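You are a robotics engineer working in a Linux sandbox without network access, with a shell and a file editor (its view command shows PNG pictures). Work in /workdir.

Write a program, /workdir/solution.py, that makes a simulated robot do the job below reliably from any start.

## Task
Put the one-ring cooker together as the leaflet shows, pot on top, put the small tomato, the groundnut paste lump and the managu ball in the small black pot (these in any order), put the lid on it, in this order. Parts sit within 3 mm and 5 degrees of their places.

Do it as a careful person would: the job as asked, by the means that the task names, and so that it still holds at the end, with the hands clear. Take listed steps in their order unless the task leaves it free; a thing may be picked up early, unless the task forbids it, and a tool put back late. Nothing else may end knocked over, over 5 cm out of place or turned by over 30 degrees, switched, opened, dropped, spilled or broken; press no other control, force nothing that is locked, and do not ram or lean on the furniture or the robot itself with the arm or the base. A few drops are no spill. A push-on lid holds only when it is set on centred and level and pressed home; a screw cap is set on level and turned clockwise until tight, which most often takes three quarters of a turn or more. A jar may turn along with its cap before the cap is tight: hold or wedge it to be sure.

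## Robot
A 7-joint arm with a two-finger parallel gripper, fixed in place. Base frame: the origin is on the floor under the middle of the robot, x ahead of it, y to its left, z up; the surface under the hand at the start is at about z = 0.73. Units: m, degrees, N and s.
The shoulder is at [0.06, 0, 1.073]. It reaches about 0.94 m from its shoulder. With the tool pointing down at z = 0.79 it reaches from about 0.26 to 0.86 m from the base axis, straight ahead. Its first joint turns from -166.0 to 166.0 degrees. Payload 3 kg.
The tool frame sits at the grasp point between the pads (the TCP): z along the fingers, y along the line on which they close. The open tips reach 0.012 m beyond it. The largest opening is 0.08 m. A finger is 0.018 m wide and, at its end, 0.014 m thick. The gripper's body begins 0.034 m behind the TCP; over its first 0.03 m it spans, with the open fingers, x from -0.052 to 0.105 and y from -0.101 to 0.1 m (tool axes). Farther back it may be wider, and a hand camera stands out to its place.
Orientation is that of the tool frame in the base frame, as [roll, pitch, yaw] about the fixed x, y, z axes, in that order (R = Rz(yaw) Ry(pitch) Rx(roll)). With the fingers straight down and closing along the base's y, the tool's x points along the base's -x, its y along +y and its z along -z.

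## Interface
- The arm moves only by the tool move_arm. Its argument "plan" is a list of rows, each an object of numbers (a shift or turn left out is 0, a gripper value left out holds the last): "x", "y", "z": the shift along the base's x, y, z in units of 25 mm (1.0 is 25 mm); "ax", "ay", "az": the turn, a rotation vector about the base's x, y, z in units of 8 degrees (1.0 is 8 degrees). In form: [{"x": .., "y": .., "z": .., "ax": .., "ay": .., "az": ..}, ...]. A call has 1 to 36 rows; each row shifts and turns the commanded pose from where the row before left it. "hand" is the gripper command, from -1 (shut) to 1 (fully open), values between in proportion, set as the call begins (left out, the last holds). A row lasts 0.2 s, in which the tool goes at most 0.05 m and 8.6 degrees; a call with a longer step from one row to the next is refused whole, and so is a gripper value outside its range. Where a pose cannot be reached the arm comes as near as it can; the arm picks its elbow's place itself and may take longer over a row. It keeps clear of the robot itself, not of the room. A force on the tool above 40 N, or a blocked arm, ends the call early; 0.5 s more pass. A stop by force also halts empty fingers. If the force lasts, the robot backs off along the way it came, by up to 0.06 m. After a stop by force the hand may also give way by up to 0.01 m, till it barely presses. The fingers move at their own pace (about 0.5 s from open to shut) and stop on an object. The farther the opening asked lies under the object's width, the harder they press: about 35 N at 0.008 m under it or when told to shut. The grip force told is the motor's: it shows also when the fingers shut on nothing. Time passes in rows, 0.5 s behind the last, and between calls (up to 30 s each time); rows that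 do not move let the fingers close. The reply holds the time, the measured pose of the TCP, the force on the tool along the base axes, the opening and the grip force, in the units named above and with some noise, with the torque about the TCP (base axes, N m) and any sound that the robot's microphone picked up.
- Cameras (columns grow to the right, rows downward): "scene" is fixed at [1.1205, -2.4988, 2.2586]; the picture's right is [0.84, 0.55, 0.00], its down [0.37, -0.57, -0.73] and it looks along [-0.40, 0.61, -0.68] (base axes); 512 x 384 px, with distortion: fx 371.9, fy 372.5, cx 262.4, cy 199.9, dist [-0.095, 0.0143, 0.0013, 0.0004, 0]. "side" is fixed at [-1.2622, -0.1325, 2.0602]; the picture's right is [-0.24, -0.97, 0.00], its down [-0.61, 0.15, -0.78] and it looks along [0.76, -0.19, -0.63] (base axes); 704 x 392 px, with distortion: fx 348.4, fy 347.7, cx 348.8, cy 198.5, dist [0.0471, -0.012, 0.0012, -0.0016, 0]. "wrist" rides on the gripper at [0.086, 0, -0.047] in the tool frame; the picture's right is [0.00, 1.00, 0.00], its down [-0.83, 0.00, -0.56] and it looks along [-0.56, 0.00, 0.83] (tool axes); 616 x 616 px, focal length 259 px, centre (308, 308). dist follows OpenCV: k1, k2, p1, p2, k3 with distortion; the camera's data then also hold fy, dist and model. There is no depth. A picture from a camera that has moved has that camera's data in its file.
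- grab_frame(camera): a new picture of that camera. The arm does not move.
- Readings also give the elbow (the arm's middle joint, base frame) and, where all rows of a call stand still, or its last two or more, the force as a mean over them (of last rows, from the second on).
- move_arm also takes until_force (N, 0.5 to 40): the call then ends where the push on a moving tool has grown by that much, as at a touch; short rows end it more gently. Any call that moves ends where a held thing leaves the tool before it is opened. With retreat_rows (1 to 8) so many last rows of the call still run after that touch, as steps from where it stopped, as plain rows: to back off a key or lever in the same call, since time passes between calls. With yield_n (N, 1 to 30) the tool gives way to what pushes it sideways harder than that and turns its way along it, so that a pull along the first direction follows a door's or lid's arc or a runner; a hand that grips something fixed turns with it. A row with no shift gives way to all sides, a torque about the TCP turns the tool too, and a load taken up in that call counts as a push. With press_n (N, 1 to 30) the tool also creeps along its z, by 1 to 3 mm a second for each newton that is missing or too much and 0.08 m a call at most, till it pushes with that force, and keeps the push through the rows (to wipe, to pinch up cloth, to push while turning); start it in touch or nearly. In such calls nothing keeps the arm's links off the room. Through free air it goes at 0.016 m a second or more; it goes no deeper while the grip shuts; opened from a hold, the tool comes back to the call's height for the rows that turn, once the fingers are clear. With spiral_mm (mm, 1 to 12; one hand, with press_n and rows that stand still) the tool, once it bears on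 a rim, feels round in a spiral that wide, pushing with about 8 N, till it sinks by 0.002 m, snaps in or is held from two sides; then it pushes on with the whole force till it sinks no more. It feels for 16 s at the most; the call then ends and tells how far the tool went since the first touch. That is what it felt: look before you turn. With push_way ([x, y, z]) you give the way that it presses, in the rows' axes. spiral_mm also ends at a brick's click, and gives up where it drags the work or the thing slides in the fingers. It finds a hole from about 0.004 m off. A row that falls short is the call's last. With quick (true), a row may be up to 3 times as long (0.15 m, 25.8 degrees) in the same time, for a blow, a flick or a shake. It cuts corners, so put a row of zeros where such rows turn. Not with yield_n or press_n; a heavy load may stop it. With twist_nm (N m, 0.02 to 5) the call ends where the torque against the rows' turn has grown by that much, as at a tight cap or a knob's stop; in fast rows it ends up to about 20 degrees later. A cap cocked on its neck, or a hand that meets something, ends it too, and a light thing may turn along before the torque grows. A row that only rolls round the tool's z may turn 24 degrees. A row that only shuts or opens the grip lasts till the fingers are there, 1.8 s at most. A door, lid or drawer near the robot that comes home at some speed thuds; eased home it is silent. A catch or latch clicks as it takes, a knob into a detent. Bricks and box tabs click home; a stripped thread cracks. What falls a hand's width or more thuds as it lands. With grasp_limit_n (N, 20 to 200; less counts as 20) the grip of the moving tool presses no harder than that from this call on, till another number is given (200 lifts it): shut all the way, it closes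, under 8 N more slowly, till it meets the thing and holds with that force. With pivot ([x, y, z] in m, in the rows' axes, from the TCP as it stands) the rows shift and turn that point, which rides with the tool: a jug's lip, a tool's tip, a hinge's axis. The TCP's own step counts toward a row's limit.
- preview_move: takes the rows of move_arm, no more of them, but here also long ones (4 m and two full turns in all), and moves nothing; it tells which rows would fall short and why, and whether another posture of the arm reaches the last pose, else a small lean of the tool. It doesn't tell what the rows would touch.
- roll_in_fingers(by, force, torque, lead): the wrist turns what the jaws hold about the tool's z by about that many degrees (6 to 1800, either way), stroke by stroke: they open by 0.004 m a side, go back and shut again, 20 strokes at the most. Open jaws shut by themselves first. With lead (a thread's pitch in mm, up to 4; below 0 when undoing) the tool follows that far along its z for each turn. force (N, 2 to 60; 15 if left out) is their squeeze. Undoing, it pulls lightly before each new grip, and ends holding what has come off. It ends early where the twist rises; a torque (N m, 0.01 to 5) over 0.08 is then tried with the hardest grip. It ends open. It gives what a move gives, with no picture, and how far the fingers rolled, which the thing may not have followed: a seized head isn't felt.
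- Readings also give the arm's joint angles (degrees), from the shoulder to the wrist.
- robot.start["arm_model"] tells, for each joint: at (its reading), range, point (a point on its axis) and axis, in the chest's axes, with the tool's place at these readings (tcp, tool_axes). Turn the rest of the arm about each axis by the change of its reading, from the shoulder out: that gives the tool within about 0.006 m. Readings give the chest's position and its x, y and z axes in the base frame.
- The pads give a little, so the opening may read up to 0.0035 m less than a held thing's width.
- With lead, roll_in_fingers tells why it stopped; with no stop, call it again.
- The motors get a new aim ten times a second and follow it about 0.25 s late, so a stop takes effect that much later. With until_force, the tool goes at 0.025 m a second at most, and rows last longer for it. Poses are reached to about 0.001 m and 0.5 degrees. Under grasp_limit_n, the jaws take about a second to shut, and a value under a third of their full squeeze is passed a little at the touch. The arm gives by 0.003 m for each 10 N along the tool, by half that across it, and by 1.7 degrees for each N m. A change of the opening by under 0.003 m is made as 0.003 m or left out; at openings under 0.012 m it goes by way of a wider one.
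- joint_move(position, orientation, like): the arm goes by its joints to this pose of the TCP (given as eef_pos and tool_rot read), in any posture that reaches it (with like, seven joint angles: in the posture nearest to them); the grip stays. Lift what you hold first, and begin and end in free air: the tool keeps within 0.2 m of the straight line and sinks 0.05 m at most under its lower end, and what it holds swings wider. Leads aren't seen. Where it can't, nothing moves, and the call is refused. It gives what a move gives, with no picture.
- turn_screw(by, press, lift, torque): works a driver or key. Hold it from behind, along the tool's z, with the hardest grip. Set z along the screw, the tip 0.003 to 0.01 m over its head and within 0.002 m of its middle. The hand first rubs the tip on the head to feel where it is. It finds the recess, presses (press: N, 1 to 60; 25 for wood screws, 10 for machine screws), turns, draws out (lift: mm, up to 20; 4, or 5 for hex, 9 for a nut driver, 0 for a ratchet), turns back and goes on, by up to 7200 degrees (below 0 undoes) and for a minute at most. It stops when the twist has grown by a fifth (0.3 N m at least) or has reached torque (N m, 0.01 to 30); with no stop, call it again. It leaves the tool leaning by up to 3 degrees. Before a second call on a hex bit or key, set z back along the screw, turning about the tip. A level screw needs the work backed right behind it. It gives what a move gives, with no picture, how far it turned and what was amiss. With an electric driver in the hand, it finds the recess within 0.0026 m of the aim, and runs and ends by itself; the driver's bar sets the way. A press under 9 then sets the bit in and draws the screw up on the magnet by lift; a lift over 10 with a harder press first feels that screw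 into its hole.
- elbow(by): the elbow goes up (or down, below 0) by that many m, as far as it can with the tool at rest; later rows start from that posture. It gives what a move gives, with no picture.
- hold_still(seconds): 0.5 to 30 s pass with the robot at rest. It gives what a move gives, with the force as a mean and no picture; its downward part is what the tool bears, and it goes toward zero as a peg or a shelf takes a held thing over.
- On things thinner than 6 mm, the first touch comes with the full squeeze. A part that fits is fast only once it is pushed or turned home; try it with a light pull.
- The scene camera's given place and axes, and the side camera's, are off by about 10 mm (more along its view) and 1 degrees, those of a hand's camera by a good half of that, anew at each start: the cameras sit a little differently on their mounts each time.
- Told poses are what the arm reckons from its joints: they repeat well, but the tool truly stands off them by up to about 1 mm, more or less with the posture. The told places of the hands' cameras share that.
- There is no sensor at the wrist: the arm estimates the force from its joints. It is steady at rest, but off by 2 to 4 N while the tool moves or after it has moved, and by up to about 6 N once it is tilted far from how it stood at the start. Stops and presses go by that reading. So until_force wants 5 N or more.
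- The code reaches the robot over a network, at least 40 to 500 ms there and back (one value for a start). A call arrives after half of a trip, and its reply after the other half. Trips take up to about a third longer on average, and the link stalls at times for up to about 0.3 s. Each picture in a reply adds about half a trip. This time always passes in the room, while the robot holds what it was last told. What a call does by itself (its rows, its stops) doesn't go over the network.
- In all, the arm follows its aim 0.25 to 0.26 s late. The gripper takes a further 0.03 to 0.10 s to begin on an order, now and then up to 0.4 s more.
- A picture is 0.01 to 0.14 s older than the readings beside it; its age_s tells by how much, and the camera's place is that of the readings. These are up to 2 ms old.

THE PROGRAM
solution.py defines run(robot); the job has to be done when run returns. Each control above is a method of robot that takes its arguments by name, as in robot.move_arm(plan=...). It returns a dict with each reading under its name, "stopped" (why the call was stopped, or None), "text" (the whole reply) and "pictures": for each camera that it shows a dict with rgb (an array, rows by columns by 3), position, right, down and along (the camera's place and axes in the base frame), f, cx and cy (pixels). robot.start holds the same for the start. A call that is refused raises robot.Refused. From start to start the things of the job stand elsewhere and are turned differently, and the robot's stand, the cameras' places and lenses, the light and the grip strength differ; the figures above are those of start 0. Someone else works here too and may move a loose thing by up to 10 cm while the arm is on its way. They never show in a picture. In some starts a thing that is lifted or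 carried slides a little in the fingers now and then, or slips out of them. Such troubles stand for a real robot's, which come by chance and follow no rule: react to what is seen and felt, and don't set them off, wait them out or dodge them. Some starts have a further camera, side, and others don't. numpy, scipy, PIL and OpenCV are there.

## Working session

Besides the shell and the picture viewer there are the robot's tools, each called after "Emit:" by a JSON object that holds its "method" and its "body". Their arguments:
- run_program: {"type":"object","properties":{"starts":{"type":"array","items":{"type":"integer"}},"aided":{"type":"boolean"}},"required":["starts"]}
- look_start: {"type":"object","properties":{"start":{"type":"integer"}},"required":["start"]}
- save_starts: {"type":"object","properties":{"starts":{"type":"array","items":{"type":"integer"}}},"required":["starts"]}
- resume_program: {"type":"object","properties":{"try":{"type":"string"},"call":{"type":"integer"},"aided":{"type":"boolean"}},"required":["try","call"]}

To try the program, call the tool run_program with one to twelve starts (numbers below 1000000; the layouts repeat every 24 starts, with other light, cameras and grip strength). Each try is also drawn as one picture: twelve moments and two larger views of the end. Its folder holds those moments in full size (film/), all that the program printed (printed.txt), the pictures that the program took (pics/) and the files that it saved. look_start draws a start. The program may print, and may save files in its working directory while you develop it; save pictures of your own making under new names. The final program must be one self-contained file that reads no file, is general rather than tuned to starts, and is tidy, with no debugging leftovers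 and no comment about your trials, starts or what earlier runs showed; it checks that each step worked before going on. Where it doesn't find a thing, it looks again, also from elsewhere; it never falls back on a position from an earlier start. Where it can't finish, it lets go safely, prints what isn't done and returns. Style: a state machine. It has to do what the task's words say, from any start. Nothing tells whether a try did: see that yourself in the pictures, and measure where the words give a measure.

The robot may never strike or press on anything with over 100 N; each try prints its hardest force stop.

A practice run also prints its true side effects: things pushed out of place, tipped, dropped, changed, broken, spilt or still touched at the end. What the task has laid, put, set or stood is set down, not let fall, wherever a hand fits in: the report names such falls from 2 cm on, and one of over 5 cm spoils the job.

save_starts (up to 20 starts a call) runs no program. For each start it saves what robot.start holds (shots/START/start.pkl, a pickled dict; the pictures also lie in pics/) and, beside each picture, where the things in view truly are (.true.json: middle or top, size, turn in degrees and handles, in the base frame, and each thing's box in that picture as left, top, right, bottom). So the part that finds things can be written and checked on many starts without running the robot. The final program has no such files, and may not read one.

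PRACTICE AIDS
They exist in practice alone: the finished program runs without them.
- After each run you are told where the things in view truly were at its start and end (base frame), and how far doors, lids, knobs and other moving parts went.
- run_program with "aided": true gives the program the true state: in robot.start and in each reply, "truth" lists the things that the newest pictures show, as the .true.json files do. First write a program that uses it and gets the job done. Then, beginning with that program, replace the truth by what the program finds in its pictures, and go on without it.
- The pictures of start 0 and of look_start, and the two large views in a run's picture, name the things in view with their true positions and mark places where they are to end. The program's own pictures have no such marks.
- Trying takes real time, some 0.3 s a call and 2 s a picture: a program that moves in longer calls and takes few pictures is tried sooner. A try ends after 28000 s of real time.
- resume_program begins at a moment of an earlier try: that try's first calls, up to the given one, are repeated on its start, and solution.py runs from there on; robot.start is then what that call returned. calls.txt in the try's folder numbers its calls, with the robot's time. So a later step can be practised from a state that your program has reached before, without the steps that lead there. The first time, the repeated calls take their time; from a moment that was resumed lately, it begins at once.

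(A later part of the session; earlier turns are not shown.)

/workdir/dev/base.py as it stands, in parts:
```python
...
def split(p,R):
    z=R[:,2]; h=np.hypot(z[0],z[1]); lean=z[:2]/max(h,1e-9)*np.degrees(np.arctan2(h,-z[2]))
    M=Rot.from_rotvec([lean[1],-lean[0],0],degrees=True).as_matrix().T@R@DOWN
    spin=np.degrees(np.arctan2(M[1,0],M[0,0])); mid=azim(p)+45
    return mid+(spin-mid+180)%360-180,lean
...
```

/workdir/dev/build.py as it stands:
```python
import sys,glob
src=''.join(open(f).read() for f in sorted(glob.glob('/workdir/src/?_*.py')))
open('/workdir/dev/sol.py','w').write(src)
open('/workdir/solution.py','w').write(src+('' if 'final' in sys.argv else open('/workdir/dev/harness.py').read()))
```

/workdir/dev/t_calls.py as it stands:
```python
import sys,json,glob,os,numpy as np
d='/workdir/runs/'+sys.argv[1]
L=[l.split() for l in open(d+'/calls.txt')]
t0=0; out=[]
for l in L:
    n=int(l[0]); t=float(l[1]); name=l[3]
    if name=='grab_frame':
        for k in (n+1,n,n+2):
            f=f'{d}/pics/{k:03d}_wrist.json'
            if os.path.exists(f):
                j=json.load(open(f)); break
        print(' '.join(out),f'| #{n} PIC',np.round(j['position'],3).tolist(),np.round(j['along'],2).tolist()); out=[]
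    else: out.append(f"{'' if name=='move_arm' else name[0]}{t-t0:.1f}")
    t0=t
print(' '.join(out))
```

```bash
cd /workdir && python3 dev/build.py final && md5sum solution.py final_v11.py && sed -n 1,40p solution.py && grep -n "open(\|truth\|pickle\|print(" solution.py
```

```text
9de049cd794f43b49cf37bcde519c636  solution.py
9de049cd794f43b49cf37bcde519c636  final_v11.py
"""Builds the one-ring cooker as its leaflet shows, fills the pot and puts the lid on.

Things are found in the wrist camera's pictures by their colours, and measured by fitting the
outlines of simple models. A state machine takes them one by one: locate, plan, approach, grasp,
carry, set down, verify. Units: m, N and degrees.
"""
from collections import Counter
from dataclasses import dataclass, field
from enum import Enum, auto
from functools import cached_property
from itertools import product

import cv2
import numpy as np
from scipy.spatial import ConvexHull
from scipy.spatial.transform import Rotation

TABLE = 0.73
SHOULDER = np.array([0.06, 0.0, 1.073])
CAMERA = np.array([0.0858, 0.0, -0.047])
UP = np.array([0.0, 0.0, 1.0])
FINGERS_DOWN = np.diag([-1.0, 1.0, -1.0])


# ------------------------------------------------------------------ geometry

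def unit(angle):
    return np.array([np.cos(np.radians(angle)), np.sin(np.radians(angle)), 0.0])


def wrap(angle, period=360.0):
    return (angle + period / 2) % period - period / 2


def turn(vector):
    return Rotation.from_rotvec(vector, degrees=True).as_matrix()


def across(vector, axis):
    """The direction of the part of a vector that is square to an axis."""
1180:                print(f'Cannot go on from {state.name}: {trouble}')
1183:        print(f'Not in place: {missing}' if missing else 'The cooker is built, the pot is filled and covered.')
```

Emit:
{"method": "run_program", "body": {"starts": [2016,2017,2018,2019,2020,2021,2022,2023,2024,2025,2026,2027]}}

```text
start 2016: the program ran to its end; ended at 546 s after 287 calls; force stops 0; side effects: none; picture: runs/118_start2016/film.png
truly, at the start (base frame, m): burner crown middle [0.475, 0.778, 0.74], turned -135.0 degrees; little burner cap middle [0.527, 0.655, 0.737], turned 170.0 degrees; square pan support middle [0.329, 0.622, 0.753], turned -47.0 degrees; small black pot middle [0.599, 0.197, 0.769], turned -44.0 degrees; small tomato middle [0.39, 0.244, 0.757], turned -159.0 degrees; pot top [0.599, 0.197, 0.734], turned -44.0 degrees; groundnut paste lump middle [0.389, 0.404, 0.755], turned 91.0 degrees; managu ball middle [0.39, 0.323, 0.758], turned 91.0 degrees; steel pot lid middle [0.768, 0.343, 0.75], turned 123.0 degrees; prep board middle [0.389, 0.324, 0.734], turned 91.0 degrees
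truly, at the end (base frame, m): burner crown middle [0.615, 0.517, 0.802], turned -150.0 degrees; little burner cap middle [0.616, 0.517, 0.813], turned 170.0 degrees; square pan support middle [0.616, 0.516, 0.811], turned -45.0 degrees; small black pot middle [0.615, 0.518, 0.873], turned -45.0 degrees; small tomato middle [0.595, 0.493, 0.856], turned -110.0 degrees; pot top [0.615, 0.518, 0.838], turned -45.0 degrees; groundnut paste lump middle [0.647, 0.517, 0.855], turned 91.0 degrees; managu ball middle [0.593, 0.546, 0.858], turned 167.0 degrees; steel pot lid middle [0.616, 0.517, 0.926], turned 122.0 degrees; prep board middle [0.389, 0.324, 0.734], turned 91.0 degrees
The cooker is built, the pot is filled and covered.

start 2017: the program ran to its end; ended at 547 s after 309 calls; force stops 0; side effects: none; picture: runs/118_start2017/film.png
truly, at the start (base frame, m): burner crown middle [0.719, -0.408, 0.74], turned 33.0 degrees; little burner cap middle [0.66, -0.331, 0.737], turned -33.0 degrees; square pan support middle [0.555, -0.189, 0.753], turned 32.0 degrees; small black pot middle [0.164, -0.496, 0.769], turned -82.0 degrees; small tomato middle [0.354, -0.218, 0.757], turned 54.0 degrees; pot top [0.164, -0.496, 0.734], turned -82.0 degrees; groundnut paste lump middle [0.443, -0.35, 0.755], turned -56.0 degrees; managu ball middle [0.398, -0.283, 0.758], turned -56.0 degrees; steel pot lid middle [0.417, -0.687, 0.75], turned -124.0 degrees; prep board middle [0.399, -0.284, 0.734], turned -56.0 degrees; one-ring cooker middle [0.55, -0.507, 0.769], turned -135.0 degrees
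truly, at the end (base frame, m): burner crown middle [0.552, -0.509, 0.802], turned 60.0 degrees; little burner cap middle [0.551, -0.509, 0.813], turned -32.0 degrees; square pan support middle [0.551, -0.509, 0.811], turned 45.0 degrees; small black pot middle [0.552, -0.509, 0.873], turned -135.0 degrees; small tomato middle [0.531, -0.478, 0.856], turned -5.0 degrees; pot top [0.552, -0.509, 0.838], turned -135.0 degrees; groundnut paste lump middle [0.587, -0.503, 0.855], turned 15.0 degrees; managu ball middle [0.537, -0.535, 0.858], turned -75.0 degrees; steel pot lid middle [0.552, -0.509, 0.926], turned -124.0 degrees; prep board middle [0.399, -0.284, 0.734], turned -56.0 degrees; one-ring cooker middle [0.55, -0.507, 0.769], turned -135.0 degrees
The cooker is built, the pot is filled and covered.

start 2018: the program ran to its end; ended at 735 s after 352 calls; force stops 0; side effects: none; picture: runs/118_start2018/film.png
truly, at the start (base frame, m): burner crown middle [0.784, 0.22, 0.74], turned 37.0 degrees; little burner cap middle [0.877, 0.307, 0.737], turned -13.0 degrees; square pan support middle [0.61, 0.265, 0.753], turned 0.0 degrees; small black pot middle [0.589, -0.257, 0.769], turned -176.0 degrees; small tomato middle [0.556, 0.122, 0.757], turned 25.0 degrees; groundnut paste lump middle [0.571, -0.037, 0.755], turned -85.0 degrees; managu ball middle [0.563, 0.043, 0.758], turned -85.0 degrees; steel pot lid middle [0.805, -0.252, 0.75], turned -90.0 degrees; prep board middle [0.563, 0.042, 0.734], turned -85.0 degrees; upper burr middle [0.565, 0.415, 0.74], turned -90.0 degrees; one-ring cooker middle [0.748, -0.02, 0.769], turned -90.0 degrees; crank grip middle [0.655, 0.39, 0.758], turned -90.0 degrees
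truly, at the end (base frame, m): burner crown middle [0.75, -0.02, 0.802], turned 30.0 degrees; little burner cap middle [0.749, -0.02, 0.813], turned -24.0 degrees; square pan support middle [0.75, -0.02, 0.811], turned 0.0 degrees; small black pot middle [0.75, -0.019, 0.873], turned -90.0 degrees; small tomato middle [0.751, -0.051, 0.856], turned 115.0 degrees; pot top [0.75, -0.019, 0.838], turned -90.0 degrees; groundnut paste lump middle [0.775, -0.011, 0.855], turned -71.0 degrees; managu ball middle [0.725, 0.001, 0.858], turned -73.0 degrees; steel pot lid middle [0.75, -0.019, 0.926], turned -90.0 degrees; prep board middle [0.563, 0.042, 0.734], turned -85.0 degrees; one-ring cooker middle [0.748, -0.02, 0.769], turned -90.0 degrees
The cooker is built, the pot is filled and covered.

start 2019: the program ran to its end; ended at 592 s after 337 calls; force stops 0; side effects: none; picture: runs/118_start2019/film.png
truly, at the start (base frame, m): burner crown middle [0.825, 0.255, 0.74], turned 168.0 degrees; little burner cap middle [0.728, 0.209, 0.737], turned -28.0 degrees; square pan support middle [0.539, 0.245, 0.753], turned 12.0 degrees; small black pot middle [0.536, -0.255, 0.769], turned -173.0 degrees; small tomato middle [0.56, -0.091, 0.757], turned -73.0 degrees; pot top [0.536, -0.255, 0.734], turned -173.0 degrees; groundnut paste lump middle [0.4, -0.082, 0.755], turned 177.0 degrees; managu ball middle [0.481, -0.086, 0.758], turned 177.0 degrees; steel pot lid middle [0.771, -0.287, 0.75], turned -91.0 degrees; prep board middle [0.48, -0.087, 0.734], turned 177.0 degrees; one-ring cooker middle [0.748, -0.02, 0.769], turned -90.0 degrees
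truly, at the end (base frame, m): square pan support middle [0.751, -0.02, 0.811], turned -180.0 degrees; small black pot middle [0.751, -0.02, 0.873], turned -90.0 degrees; pot top [0.751, -0.02, 0.838], turned -90.0 degrees; groundnut paste lump middle [0.783, -0.008, 0.855], turned -163.0 degrees; managu ball middle [0.732, 0.004, 0.858], turned 126.0 degrees; steel pot lid middle [0.751, -0.02, 0.926], turned -92.0 degrees; prep board middle [0.48, -0.087, 0.734], turned 177.0 degrees; one-ring cooker middle [0.748, -0.02, 0.769], turned -90.0 degrees
The cooker is built, the pot is filled and covered.

start 2020: the program ran to its end; ended at 597 s after 328 calls; force stops 0; side effects: none; picture: runs/118_start2020/film.png
truly, at the start (base frame, m): burner crown middle [0.743, 0.192, 0.74], turned -141.0 degrees; little burner cap middle [0.85, 0.332, 0.737], turned 179.0 degrees; square pan support middle [0.547, 0.286, 0.753], turned -106.0 degrees; small black pot middle [0.536, -0.216, 0.769], turned -89.0 degrees; small tomato middle [0.41, 0.076, 0.757], turned 110.0 degrees; pot top [0.536, -0.216, 0.734], turned -89.0 degrees; groundnut paste lump middle [0.57, 0.074, 0.755], turned 0.0 degrees; managu ball middle [0.489, 0.075, 0.758], turned 0.0 degrees; steel pot lid middle [0.777, -0.199, 0.75], turned -93.0 degrees; prep board middle [0.49, 0.075, 0.734], turned 0.0 degrees
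truly, at the end (base frame, m): square pan support middle [0.75, 0.03, 0.811], turned -90.0 degrees; small black pot middle [0.751, 0.03, 0.873], turned -90.0 degrees; small tomato middle [0.736, -0.006, 0.857], turned -176.0 degrees; pot top [0.751, 0.03, 0.838], turned -90.0 degrees; groundnut paste lump middle [0.779, 0.036, 0.855], turned 7.0 degrees; managu ball middle [0.729, 0.054, 0.858], turned -40.0 degrees; steel pot lid middle [0.751, 0.029, 0.926], turned -93.0 degrees; prep board middle [0.491, 0.075, 0.734], turned 0.0 degrees; one-ring cooker middle [0.748, 0.03, 0.769], turned -90.0 degrees
The cooker is built, the pot is filled and covered.

start 2021: the program ran to its end; ended at 552 s after 304 calls; force stops 0; side effects: none; picture: runs/118_start2021/film.png
truly, at the start (base frame, m): burner crown middle [0.681, 0.159, 0.74], turned -111.0 degrees; little burner cap middle [0.866, 0.328, 0.737], turned 13.0 degrees; square pan support middle [0.537, 0.166, 0.753], turned 0.0 degrees; small black pot middle [0.633, -0.277, 0.769], turned 69.0 degrees; small tomato middle [0.413, -0.047, 0.757], turned 99.0 degrees; groundnut paste lump middle [0.57, -0.079, 0.755], turned -11.0 degrees; managu ball middle [0.491, -0.063, 0.758], turned -11.0 degrees; steel pot lid middle [0.848, -0.296, 0.75], turned -88.0 degrees; prep board middle [0.492, -0.063, 0.734], turned -11.0 degrees; one-ring cooker middle [0.798, -0.02, 0.769], turned -90.0 degrees
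truly, at the end (base frame, m): burner crown middle [0.801, -0.02, 0.802], turned -16.0 degrees; little burner cap middle [0.801, -0.021, 0.813], turned -32.0 degrees; square pan support middle [0.799, -0.02, 0.811], turned 0.0 degrees; small black pot middle [0.799, -0.021, 0.873], turned 90.0 degrees; small tomato middle [0.765, -0.017, 0.856], turned 89.0 degrees; pot top [0.799, -0.021, 0.838], turned 90.0 degrees; groundnut paste lump middle [0.817, 0.009, 0.855], turned 49.0 degrees; managu ball middle [0.812, -0.046, 0.858], turned -23.0 degrees; steel pot lid middle [0.799, -0.021, 0.926], turned -88.0 degrees; prep board middle [0.492, -0.063, 0.734], turned -11.0 degrees
The cooker is built, the pot is filled and covered.

start 2022: the program ran to its end; ended at 585 s after 319 calls; force stops 0; side effects: none; picture: runs/118_start2022/film.png
truly, at the start (base frame, m): burner crown middle [0.819, 0.282, 0.74], turned 24.0 degrees; little burner cap middle [0.769, 0.394, 0.737], turned -77.0 degrees; square pan support middle [0.46, 0.319, 0.753], turned 60.0 degrees; small black pot middle [0.516, -0.2, 0.769], turned 133.0 degrees; small tomato middle [0.434, 0.122, 0.757], turned 70.0 degrees; pot top [0.516, -0.2, 0.734], turned 133.0 degrees; groundnut paste lump middle [0.555, 0.018, 0.755], turned -40.0 degrees; managu ball middle [0.494, 0.071, 0.758], turned -40.0 degrees; steel pot lid middle [0.757, -0.181, 0.75], turned 84.0 degrees; prep board middle [0.495, 0.07, 0.734], turned -40.0 degrees; one-ring cooker middle [0.748, 0.08, 0.769], turned -90.0 degrees
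truly, at the end (base frame, m): burner crown middle [0.75, 0.08, 0.802], turned -60.0 degrees; little burner cap middle [0.75, 0.079, 0.813], turned -78.0 degrees; square pan support middle [0.749, 0.081, 0.811], turned 90.0 degrees; small black pot middle [0.749, 0.08, 0.873], turned 90.0 degrees; small tomato middle [0.715, 0.096, 0.856], turned 40.0 degrees; pot top [0.749, 0.08, 0.838], turned 90.0 degrees; groundnut paste lump middle [0.783, 0.111, 0.855], turned -6.0 degrees; managu ball middle [0.747, 0.049, 0.858], turned -80.0 degrees; steel pot lid middle [0.748, 0.079, 0.926], turned 84.0 degrees; prep board middle [0.495, 0.07, 0.734], turned -40.0 degrees; one-ring cooker middle [0.748, 0.08, 0.769], turned -90.0 degrees
The cooker is built, the pot is filled and covered.

start 2023: the program ran to its end; ended at 595 s after 328 calls; force stops 1, the hardest at 40 N; side effects: none; picture: runs/118_start2023/film.png
truly, at the start (base frame, m): burner crown middle [0.826, 0.159, 0.74], turned -28.0 degrees; little burner cap middle [0.815, 0.338, 0.737], turned 144.0 degrees; square pan support middle [0.565, 0.234, 0.753], turned -117.0 degrees; small black pot middle [0.492, -0.28, 0.769], turned -98.0 degrees; small tomato middle [0.577, 0.07, 0.757], turned 20.0 degrees; pot top [0.492, -0.28, 0.734], turned -98.0 degrees; groundnut paste lump middle [0.576, -0.09, 0.755], turned -90.0 degrees; managu ball middle [0.577, -0.009, 0.758], turned -90.0 degrees; steel pot lid middle [0.786, -0.295, 0.75], turned -77.0 degrees; upper burr middle [0.565, 0.415, 0.74], turned -90.0 degrees; crank grip middle [0.655, 0.39, 0.758], turned -90.0 degrees; lower burr middle [0.565, 0.505, 0.737], turned -90.0 degrees; spacer collar middle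 [0.655, 0.455, 0.745], turned -90.0 degrees; feed worm middle [0.655, 0.518, 0.747], turned -90.0 degrees; spindle cap middle [0.73, 0.382, 0.74], turned -90.0 degrees; mill thumb nut middle [0.73, 0.447, 0.739], turned -90.0 degrees
truly, at the end (base frame, m): burner crown middle [0.75, -0.021, 0.802], turned -31.0 degrees; little burner cap middle [0.75, -0.021, 0.813], turned 145.0 degrees; square pan support middle [0.749, -0.02, 0.811], turned -90.0 degrees; small black pot middle [0.749, -0.02, 0.873], turned -90.0 degrees; small tomato middle [0.777, -0.025, 0.856], turned 30.0 degrees; pot top [0.749, -0.02, 0.838], turned -90.0 degrees; groundnut paste lump middle [0.732, -0.052, 0.855], turned -40.0 degrees; managu ball middle [0.729, -0.003, 0.858], turned 31.0 degrees; steel pot lid middle [0.749, -0.02, 0.926], turned -78.0 degrees; prep board middle [0.577, -0.01, 0.734], turned -90.0 degrees; one-ring cooker middle [0.748, -0.02, 0.769], turned -90.0 degrees
The cooker is built, the pot is filled and covered.

start 2024: the program ran to its end; ended at 557 s after 305 calls; force stops 0; side effects: none; picture: runs/118_start2024/film.png
truly, at the start (base frame, m): burner crown middle [0.383, 0.757, 0.74], turned 158.0 degrees; little burner cap middle [0.473, 0.647, 0.737], turned -114.0 degrees; square pan support middle [0.325, 0.448, 0.753], turned -41.0 degrees; small black pot middle [0.578, 0.138, 0.769], turned -38.0 degrees; small tomato middle [0.476, 0.337, 0.757], turned -15.0 degrees; pot top [0.578, 0.138, 0.734], turned -38.0 degrees; groundnut paste lump middle [0.384, 0.206, 0.755], turned -125.0 degrees; managu ball middle [0.431, 0.273, 0.758], turned -125.0 degrees; steel pot lid middle [0.803, 0.364, 0.75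], turned -137.0 degrees; prep board middle [0.43, 0.272, 0.734], turned -125.0 degrees; one-ring cooker middle [0.614, 0.515, 0.769], turned -45.0 degrees
truly, at the end (base frame, m): burner crown middle [0.615, 0.516, 0.802], turned 165.0 degrees; little burner cap middle [0.615, 0.516, 0.813], turned -115.0 degrees; square pan support middle [0.615, 0.517, 0.811], turned -45.0 degrees; small black pot middle [0.615, 0.516, 0.873], turned -45.0 degrees; small tomato middle [0.648, 0.503, 0.857], turned -44.0 degrees; pot top [0.615, 0.516, 0.838], turned -45.0 degrees; groundnut paste lump middle [0.616, 0.55, 0.855], turned -39.0 degrees; managu ball middle [0.591, 0.501, 0.858], turned -114.0 degrees; steel pot lid middle [0.615, 0.516, 0.926], turned -137.0 degrees; prep board middle [0.43, 0.272, 0.734], turned -125.0 degrees
The cooker is built, the pot is filled and covered.

start 2025: the program ran to its end; ended at 581 s after 289 calls; force stops 0; side effects: none; picture: runs/118_start2025/film.png
truly, at the start (base frame, m): burner crown middle [0.893, 0.273, 0.74], turned -89.0 degrees; little burner cap middle [0.787, 0.199, 0.737], turned -87.0 degrees; square pan support middle [0.54, 0.197, 0.753], turned -87.0 degrees; small black pot middle [0.526, -0.267, 0.769], turned -15.0 degrees; small tomato middle [0.548, 0.051, 0.757], turned 17.0 degrees; pot top [0.526, -0.267, 0.734], turned -15.0 degrees; groundnut paste lump middle [0.539, -0.109, 0.755], turned -93.0 degrees; managu ball middle [0.544, -0.028, 0.758], turned -93.0 degrees; steel pot lid middle [0.79, -0.258, 0.75], turned -82.0 degrees
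truly, at the end (base frame, m): burner crown middle [0.75, -0.02, 0.802], turned -105.0 degrees; little burner cap middle [0.75, -0.019, 0.813], turned -88.0 degrees; square pan support middle [0.75, -0.02, 0.811], turned -90.0 degrees; small black pot middle [0.75, -0.02, 0.873], turned -90.0 degrees; small tomato middle [0.745, -0.048, 0.857], turned 99.0 degrees; pot top [0.75, -0.02, 0.838], turned -90.0 degrees; groundnut paste lump middle [0.722, 0.003, 0.855], turned -133.0 degrees; managu ball middle [0.779, -0.008, 0.858], turned -114.0 degrees; steel pot lid middle [0.749, -0.02, 0.926], turned -82.0 degrees; prep board middle [0.544, -0.029, 0.734], turned -93.0 degrees; one-ring cooker middle [0.748, -0.02, 0.769], turned -90.0 degrees
The cooker is built, the pot is filled and covered.

start 2026: the program ran to its end; ended at 552 s after 313 calls; force stops 0; side effects: none; picture: runs/118_start2026/film.png
truly, at the start (base frame, m): burner crown middle [0.676, -0.427, 0.74], turned -6.0 degrees; little burner cap middle [0.831, -0.415, 0.737], turned -61.0 degrees; square pan support middle [0.589, -0.261, 0.753], turned -131.0 degrees; small black pot middle [0.208, -0.566, 0.769], turned -54.0 degrees; small tomato middle [0.337, -0.274, 0.757], turned 32.0 degrees; pot top [0.208, -0.566, 0.734], turned -54.0 degrees; groundnut paste lump middle [0.369, -0.43, 0.755], turned -78.0 degrees; managu ball middle [0.353, -0.351, 0.758], turned -78.0 degrees; steel pot lid middle [0.362, -0.74, 0.75], turned -133.0 degrees; prep board middle [0.353, -0.352, 0.734], turned -78.0 degrees; one-ring cooker middle [0.515, -0.543, 0.769], turned -135.0 degrees
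truly, at the end (base frame, m): burner crown middle [0.517, -0.545, 0.802], turned 30.0 degrees; little burner cap middle [0.517, -0.545, 0.813], turned -90.0 degrees; square pan support middle [0.517, -0.545, 0.811], turned -135.0 degrees; small black pot middle [0.517, -0.544, 0.873], turned 45.0 degrees; small tomato middle [0.488, -0.528, 0.856], turned 2.0 degrees; pot top [0.517, -0.544, 0.838], turned 45.0 degrees; groundnut paste lump middle [0.522, -0.574, 0.855], turned -108.0 degrees; managu ball middle [0.546, -0.519, 0.858], turned -108.0 degrees; steel pot lid middle [0.518, -0.544, 0.926], turned -132.0 degrees; prep board middle [0.353, -0.352, 0.734], turned -78.0 degrees; one-ring cooker middle [0.515, -0.543, 0.769], turned -135.0 degrees
The cooker is built, the pot is filled and covered.

start 2027: the program ran to its end; ended at 495 s after 269 calls; force stops 0; side effects: none; picture: runs/118_start2027/film.png
truly, at the start (base frame, m): burner crown middle [0.827, 0.094, 0.74], turned -151.0 degrees; little burner cap middle [0.763, 0.26, 0.737], turned 92.0 degrees; square pan support middle [0.568, 0.194, 0.753], turned 90.0 degrees; small black pot middle [0.474, -0.305, 0.769], turned 18.0 degrees; small tomato middle [0.52, -0.127, 0.757], turned -148.0 degrees; pot top [0.474, -0.305, 0.734], turned 18.0 degrees; groundnut paste lump middle [0.486, 0.029, 0.755], turned 102.0 degrees; managu ball middle [0.503, -0.05, 0.758], turned 102.0 degrees; steel pot lid middle [0.721, -0.319, 0.75], turned -92.0 degrees; prep board middle [0.503, -0.049, 0.734], turned 102.0 degrees
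truly, at the end (base frame, m): burner crown middle [0.75, -0.069, 0.802], turned -135.0 degrees; little burner cap middle [0.75, -0.07, 0.813], turned 107.0 degrees; square pan support middle [0.75, -0.071, 0.811], turned 90.0 degrees; small black pot middle [0.75, -0.07, 0.873], turned 90.0 degrees; small tomato middle [0.727, -0.089, 0.856], turned -112.0 degrees; pot top [0.75, -0.07, 0.838], turned 90.0 degrees; groundnut paste lump middle [0.744, -0.035, 0.855], turned 22.0 degrees; managu ball middle [0.781, -0.078, 0.858], turned 141.0 degrees; steel pot lid middle [0.75, -0.07, 0.926], turned -92.0 degrees; prep board middle [0.503, -0.049, 0.734], turned 102.0 degrees; one-ring cooker middle [0.748, -0.07, 0.769], turned -90.0 degrees
The cooker is built, the pot is filled and covered.
```

```bash
cd /workdir && cat dev/sheet.py; python3 dev/sheet.py 118_start2019,0.75,-0.02 118_start2020,0.75,0.03; python3 dev/t_calls.py 118_start2023 | cut -d'|' -f1 | grep -n " 1\.[01] 2\.[2-5] "; python3 - <<'E'
import glob,re
for d in sorted(glob.glob('/workdir/runs/11[38]_start*')):
    L=[l.split() for l in open(d+'/calls.txt')]
    segs=[];cur=[];t0=0
    for l in L:
        t=float(l[1])
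        if l[3]=='grab_frame': segs.append(cur);cur=[]
        else: cur.append((l[3][0],round(t-t0,1)))
        t0=t
    segs.append(cur)
    food=sum(sum(k=='h' for k,_ in s)>=6 for s in segs)
    print(d[-13:],len(L),'food takes',food,'pics',len(segs)-1)
E
```

```text
"""sheet.py RUNDIR... : for each try, the wrist pictures that look down on the cooker, cropped round it"""
import sys,glob,json,cv2,numpy as np
def proj(d,p):
    q=np.array([d['right'],d['down'],d['along']])@(p-np.array(d['position']))
    return q[:2]/q[2]*d['f']+[d['cx'],d['cy']],q[2]
rows=[]
for a in sys.argv[1:]:
    run,x,y=a.split(','); c=np.array([float(x),float(y),0.82]); ims=[]
    for f in sorted(glob.glob(f'/workdir/runs/{run}/pics/*_wrist.png')):
        d=json.load(open(f[:-4]+'.json')); d=d.get('camera',d) if 'position' not in d else d
        u,z=proj(d,c)
        if 0<z<0.4 and np.abs(u-308).max()<45:
            im=cv2.imread(f); h=int(min(0.125*d['f']/z,260)); u=u.astype(int)
            im=cv2.resize(im[u[1]-h:u[1]+h,u[0]-h:u[0]+h],(200,200),interpolation=cv2.INTER_AREA)
            im=np.uint8(255*(im/255)**0.7); cv2.putText(im,run.split('start')[1]+' '+f.split('/')[-1][:3],(3,14),0,0.45,(0,255,255),1); ims.append(im)
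    print(run,len(ims)); rows.append(ims)
pick=lambda ims:[ims[i] for i in np.linspace(0,len(ims)-1,min(12,len(ims))).round().astype(int)]
out=[]
for ims in rows:
    ims=pick(ims[2:]); ims+=[np.zeros((200,200,3),np.uint8)]*(12-len(ims)); out+=[np.hstack(ims[:6]),np.hstack(ims[6:])]
cv2.imwrite('/workdir/v/a.png',np.vstack(out))
118_start2019 18
118_start2020 15
113_start2004 280 food takes 3 pics 49
113_start2005 325 food takes 3 pics 54
113_start2006 356 food takes 3 pics 58
113_start2007 371 food takes 4 pics 55
113_start2008 316 food takes 3 pics 59
113_start2009 318 food takes 3 pics 47
113_start2010 352 food takes 3 pics 70
113_start2011 372 food takes 3 pics 68
113_start2012 317 food takes 3 pics 59
113_start2013 345 food takes 3 pics 60
113_start2014 284 food takes 3 pics 51
113_start2015 293 food takes 3 pics 50
118_start2016 287 food takes 3 pics 50
118_start2017 309 food takes 3 pics 50
118_start2018 352 food takes 3 pics 59
118_start2019 337 food takes 3 pics 51
118_start2020 328 food takes 3 pics 54
118_start2021 304 food takes 3 pics 48
118_start2022 319 food takes 3 pics 53
118_start2023 328 food takes 3 pics 56
118_start2024 305 food takes 3 pics 50
118_start2025 289 food takes 3 pics 47
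118_start2026 313 food takes 3 pics 49
118_start2027 269 food takes 3 pics 47
```

View /workdir/v/a.png

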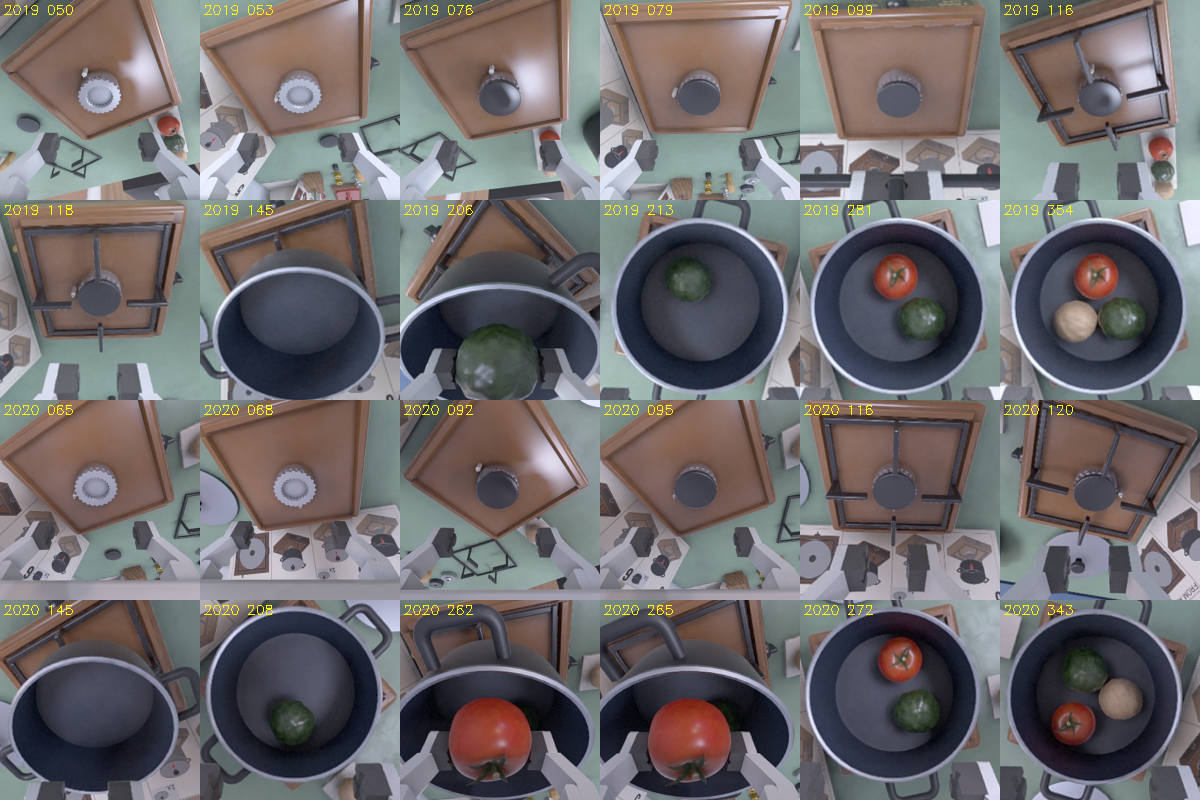

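```bash
cd /workdir && python3 dev/t_calls.py 118_start2023 | sed 's/PIC.*//' | cut -c1-150 | paste -sd' ' | fold -w 220; python3 - <<'E'
import glob,re
for d in sorted(glob.glob('/workdir/runs/11[38]_start*')):
    L=[l.split() for l in open(d+'/calls.txt')]
    segs=[];cur=[];t0=0
    for l in L:
        t=float(l[1])
        if l[3]=='grab_frame': segs.append((int(l[0]),cur));cur=[]
        else: cur.append((l[3][0],round(t-t0,1)))
        t0=t
    firm=[]
    for n,s in segs:
        if any(k=='h' for k,_ in s): continue
        v=[x for _,x in s]
        for i in range(2,len(v)-1):
            if 2.15<=v[i]<=2.95 and 1.85<=v[i+1]<=2.45 and v[i-1]<1.95 and v[0]>3.2 and i<=4: firm.append(n); break
    print(d[-13:],len(firm),firm)
E
```

```text
2.1 2.4 | #3  3.7 | #5  3.1 | #7  2.7 | #9  2.7 | #11  6.7 | #13  2.8 | #15  2.8 | #17  3.6 | #19  6.3 | #21  19.0 e1.6 | #24  5.3 | #26  8.4 e0.9 1.1 | #30  2.1 | #32  2.5 4.1 1.4 7.8 1.1 2.0 6.5 | #40  2.0 | #42  3.5 1
.2 1.4 2.3 2.0 4.5 | #49  2.9 3.7 1.4 2.4 1.5 1.5 | #56  3.8 | #58  4.3 e0.9 1.2 | #62  2.0 | #64  3.4 1.4 2.4 2.0 5.5 | #70  1.5 | #72  2.8 1.2 1.2 3.3 1.4 2.4 1.6 2.3 | #81  3.9 | #83  4.1 | #85  2.1 | #87  3.5 1.4 0.8
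 2.4 2.0 4.9 1.2 | #95  3.3 3.9 1.4 2.4 1.6 2.4 | #102  3.6 e1.2 | #105  9.3 | #107  2.1 | #109  3.5 1.4 2.7 2.0 5.9 | #115  2.6 | #117  3.9 1.2 3.8 1.4 2.4 1.6 2.3 | #125  3.7 | #127  4.4 1.8 | #130  2.0 | #132  3.5 1.4
 1.4 1.2 1.2 h1.0 h1.1 h1.1 1.4 1.2 1.2 h1.0 h1.1 h1.1 1.2 1.2 1.2 h1.0 h1.1 h1.1 1.4 1.2 1.2 h1.0 h1.1 h1.2 1.7 h1.1 h1.1 h1.1 1.8 1.4 1.2 1.1 3.4 1.8 | #180  4.4 1.6 | #183  4.1 1.6 3.0 3.0 1.2 2.4 1.6 2.6 | #192  7.7 
1.8 | #195  2.0 | #197  3.4 1.2 1.2 1.2 1.2 1.4 1.2 h1.0 h1.1 h1.1 1.2 1.2 1.2 h1.0 h1.1 h1.1 1.2 1.2 1.2 h1.0 h1.1 h1.1 1.8 h1.1 h1.0 h1.1 1.8 1.2 1.2 1.2 h1.1 h1.0 h1.1 1.8 3.4 1.8 | #241  3.8 3.0 1.4 2.4 1.6 4.2 | #24
8  5.8 1.8 | #251  2.0 | #253  3.5 1.4 1.4 1.4 h1.1 h1.0 h1.1 1.2 1.2 h1.1 h1.1 h1.0 1.4 1.2 h1.1 h1.1 h1.0 1.4 1.2 h1.1 h1.1 h1.0 0.6 h1.1 h1.1 h1.0 1.2 1.4 1.7 h1.1 h1.0 h1.1 1.2  3.7 3.2 1.2 2.4 1.6 2.8 | #305  3.9 1.
8 | #308  2.0 | #310  3.5 1.3 2.4 2.0 5.5 | #316  3.0 1.2 4.0 1.4 2.4 1.6 2.1 | #324  3.9 | #326  1.7 3.4
113_start2004 5 [29, 54, 77, 96, 268]
113_start2005 4 [46, 93, 113, 314]
113_start2006 5 [34, 77, 102, 323, 344]
113_start2007 4 [52, 73, 95, 358]
113_start2008 5 [31, 89, 111, 130, 305]
113_start2009 10 [54, 61, 75, 83, 95, 183, 247, 296, 307, 314]
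113_start2010 6 [30, 80, 103, 121, 141, 341]
113_start2011 7 [41, 64, 105, 119, 140, 159, 359]
113_start2012 6 [30, 57, 75, 95, 119, 306]
113_start2013 5 [31, 70, 90, 120, 333]
113_start2014 7 [33, 56, 80, 99, 160, 262, 273]
113_start2015 5 [30, 51, 72, 91, 282]
118_start2016 5 [33, 54, 76, 96, 276]
118_start2017 5 [30, 53, 73, 92, 296]
118_start2018 6 [70, 103, 123, 145, 232, 341]
118_start2019 5 [31, 52, 72, 106, 325]
118_start2020 5 [40, 65, 86, 106, 316]
118_start2021 4 [29, 55, 77, 293]
118_start2022 5 [32, 53, 75, 97, 308]
118_start2023 5 [49, 70, 95, 115, 316]
118_start2024 5 [34, 59, 81, 101, 292]
118_start2025 5 [33, 55, 77, 98, 278]
118_start2026 5 [30, 56, 77, 98, 302]
118_start2027 4 [32, 51, 72, 258]
```

```bash
cd /workdir && python3 - <<'E'
import glob,re
for d in sorted(glob.glob('/workdir/runs/11[38]_start*')):
    L=[l.split() for l in open(d+'/calls.txt')]
    segs=[];cur=[];t0=0
    for l in L:
        t=float(l[1])
        if l[3]=='grab_frame': segs.append((int(l[0]),cur));cur=[]
        else: cur.append((l[3][0],round(t-t0,1)))
        t0=t
    g=[]
    for (_,p),(n,s) in zip(segs,segs[1:]):
        v=[x for _,x in s]
        if len(p)<=3 and p and p[0][1]<2.9 and len(v)>=4 and 3.15<=v[0]<=4.4 and v[1]<2.0:
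            g.append(f"{n}{'f' if any(k=='h' for k,_ in s) else ''}")
    print(d[-13:],len(g),' '.join(g))
E
grep -c "^== loss" runs/108_*/log.txt runs/112_*/log.txt runs/114_*/log.txt | tr '\n' ' '
```

```text
113_start2004 8 29 54 77 96 150f 207f 250f 268
113_start2005 8 46 71 93 113 169f 224f 296f 314
113_start2006 10 34 77 102 125 136 177f 240f 302f 323 344
113_start2007 10 32 52 73 95 105 146f 215f 271f 334f 358
113_start2008 9 31 71 89 111 130 180f 226f 286f 305
113_start2009 8 54 75 95 105 176f 239f 288f 307
113_start2010 9 30 80 103 121 141 188f 246f 304f 341
113_start2011 10 41 64 105 119 140 159 237f 283f 340f 359
113_start2012 11 30 57 75 95 105 119 131 178f 229f 284f 306
113_start2013 8 31 70 90 120 187f 247f 310f 333
113_start2014 8 33 56 80 99 150f 205f 255f 273
113_start2015 8 30 51 72 91 141f 196f 261f 282
118_start2016 9 33 54 76 96 106 148f 218f 255f 276
118_start2017 8 30 53 73 92 142f 194f 278f 296
118_start2018 10 32 70 103 123 133 145 225f 271f 323f 341
118_start2019 9 31 52 72 92 106 173f 236f 305f 325
118_start2020 9 40 65 86 106 116 169f 226f 296f 316
118_start2021 9 29 55 77 102 112 164f 216f 273f 293
118_start2022 8 32 53 75 97 161f 221f 282f 308
118_start2023 9 49 70 95 115 125 177f 238f 298f 316
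118_start2024 8 34 59 81 101 153f 211f 273f 292
118_start2025 8 33 55 77 98 149f 208f 260f 278
118_start2026 8 30 56 77 98 167f 226f 284f 302
118_start2027 9 32 51 72 95 105 152f 203f 240f 258
runs/108_start191/log.txt:0 runs/108_start192/log.txt:0 runs/108_start193/log.txt:0 runs/108_start194/log.txt:0 runs/108_start195/log.txt:0 runs/108_start196/log.txt:0 runs/108_start197/log.txt:0 runs/108_start198/log.txt:0 runs/108_start199/log.txt:0 runs/108_start220/log.txt:0 runs/108_start221/log.txt:0 runs/108_start222/log.txt:2 runs/112_start1030/log.txt:0 runs/112_start132/log.txt:0 runs/112_start156/log.txt:0 runs/112_start166/log.txt:1 runs/112_start180/log.txt:1 runs/112_start181/log.txt:0 runs/112_start223/log.txt:0 runs/112_start224/log.txt:0 runs/112_start225/log.txt:0 runs/112_start226/log.txt:0 runs/112_start227/log.txt:1 runs/112_start228/log.txt:3 runs/114_start2004/log.txt:0 runs/114_start2010/log.txt:0 
```

```bash
cd /workdir && python3 - <<'E'
import glob,cv2,numpy as np
rows=[]
for run,lo,hi in (('113_start2006',318,346),('113_start2007',205,336),('113_start2008',24,66),('113_start2010',24,66),('113_start2011',58,106),('113_start2012',50,120),('118_start2018',24,72)):
    d='/workdir/runs/'+run
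    n=[int(l.split()[0]) for l in open(d+'/calls.txt') if 'grab_frame' in l]
    f=sorted(glob.glob(d+'/pics/*_wrist.png'))[1:]
    assert len(n)==len(f),(run,len(n),len(f))
    sel=[(a,b) for a,b in zip(n,f) if lo<=a<=hi]
    print(run,[a for a,_ in sel])
    sel=[sel[i] for i in np.linspace(0,len(sel)-1,min(10,len(sel))).round().astype(int)]
    ims=[]
    for a,b in sel:
        im=cv2.resize(cv2.imread(b)[130:560,93:523],(180,180),interpolation=cv2.INTER_AREA); im=np.uint8(255*(im/255)**0.7)
        cv2.putText(im,f'{run[-4:]} #{a}',(3,14),0,0.45,(0,255,255),1); ims.append(im)
    ims+=[np.zeros((180,180,3),np.uint8)]*(10-len(ims)); rows.append(np.hstack(ims))
cv2.imwrite('/workdir/v/a.png',np.vstack(rows))
E
```

```text
113_start2006 [323, 327, 329, 332, 336, 338, 344]
113_start2007 [215, 218, 221, 228, 231, 233, 271, 273, 334]
113_start2008 [31, 33, 42, 45, 48, 50, 53, 55, 63, 65]
113_start2010 [24, 30, 32, 34, 38, 40, 42, 46, 48, 50, 58, 60, 62, 64]
113_start2011 [64, 67, 69, 71, 73, 75, 77, 79, 86, 88, 105]
113_start2012 [57, 60, 62, 64, 66, 68, 75, 82, 84, 86, 88, 95, 97, 105, 107, 109, 111, 119]
118_start2018 [32, 35, 42, 45, 50, 52, 55, 57, 60, 62, 70]
```

View /workdir/v/a.png

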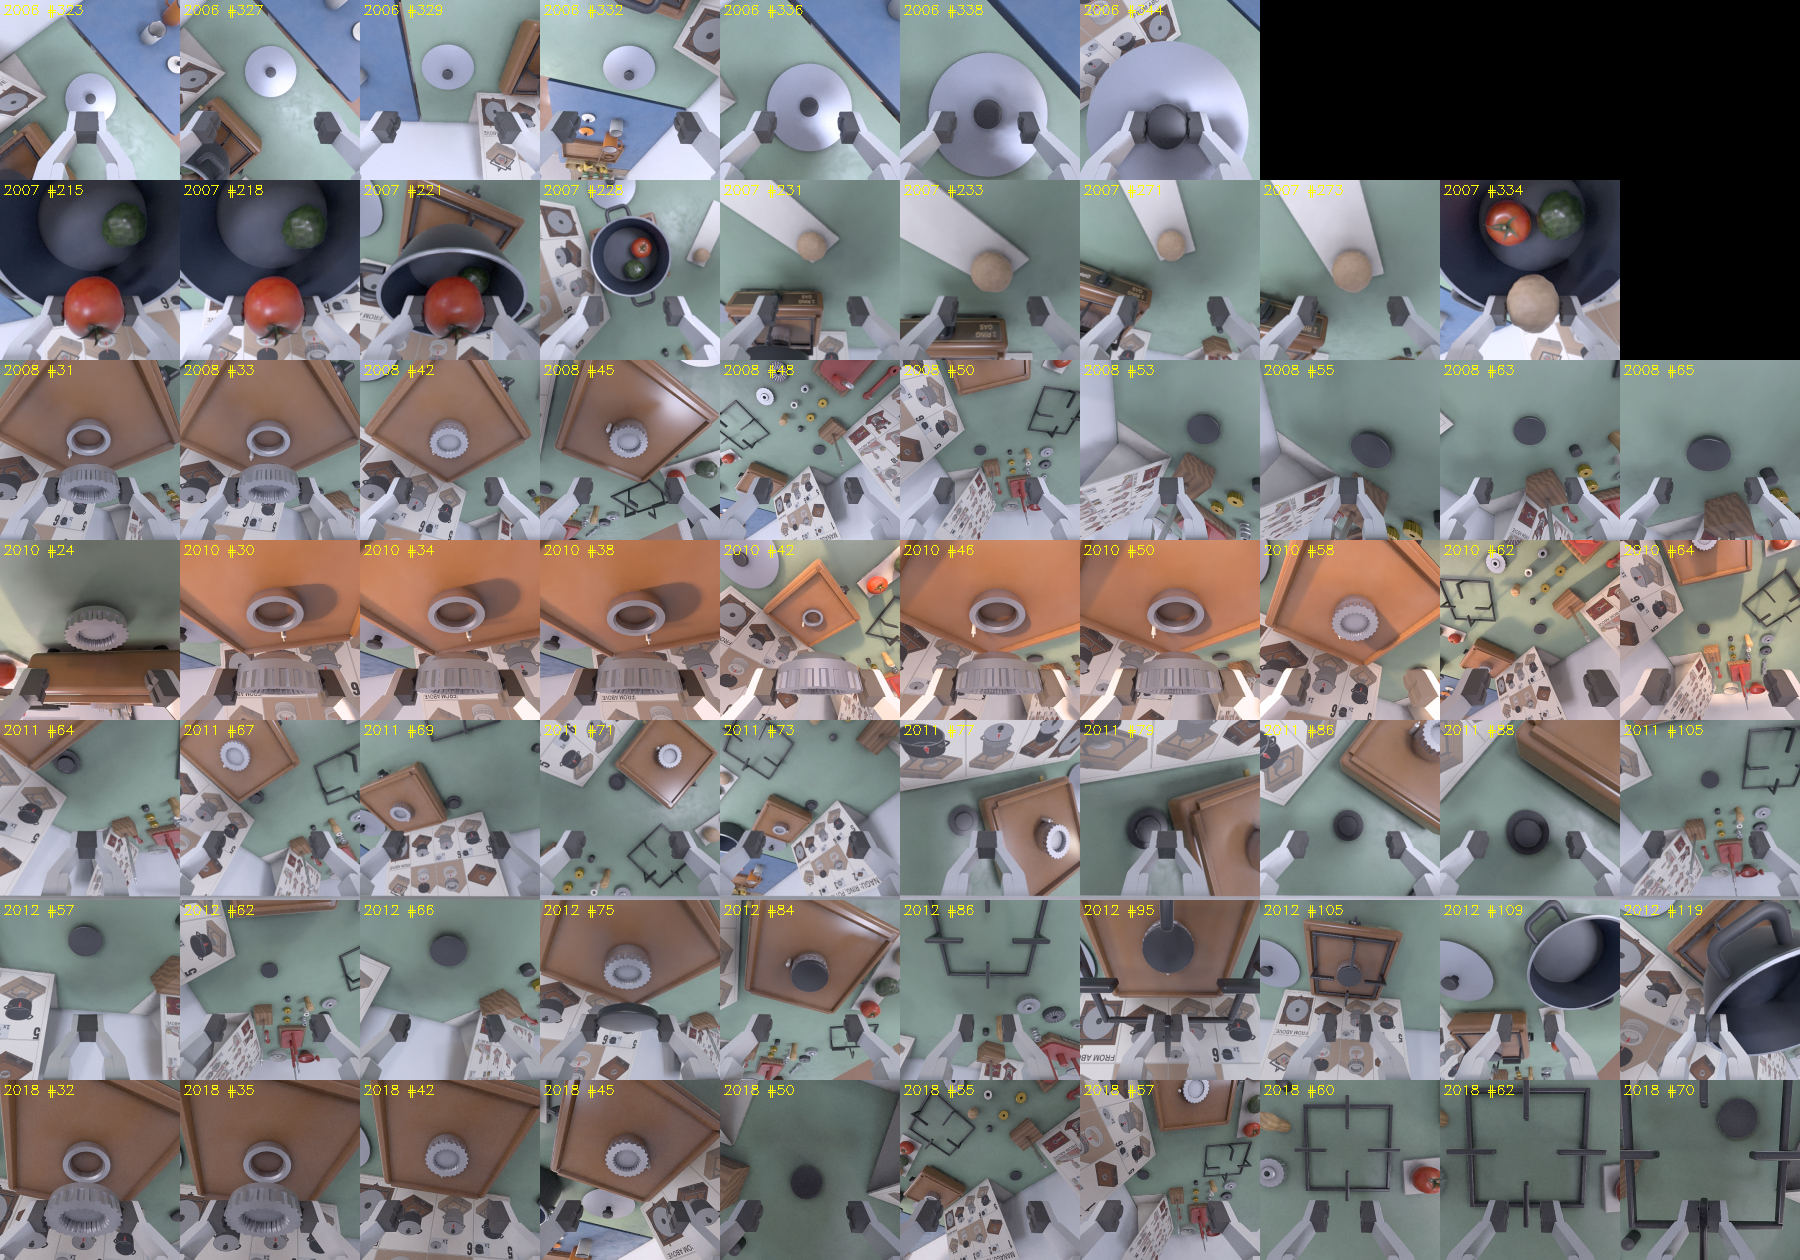

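```bash
cd /workdir && md5sum solution.py final_v11.py runs/118_start2027/solution.py && python3 -m py_compile solution.py && wc -l solution.py && grep -n -i "trial\|start [0-9]\|debug\|todo\|earlier run" solution.py
```

```text
9de049cd794f43b49cf37bcde519c636  solution.py
9de049cd794f43b49cf37bcde519c636  final_v11.py
9de049cd794f43b49cf37bcde519c636  runs/118_start2027/solution.py
1793 solution.py
```

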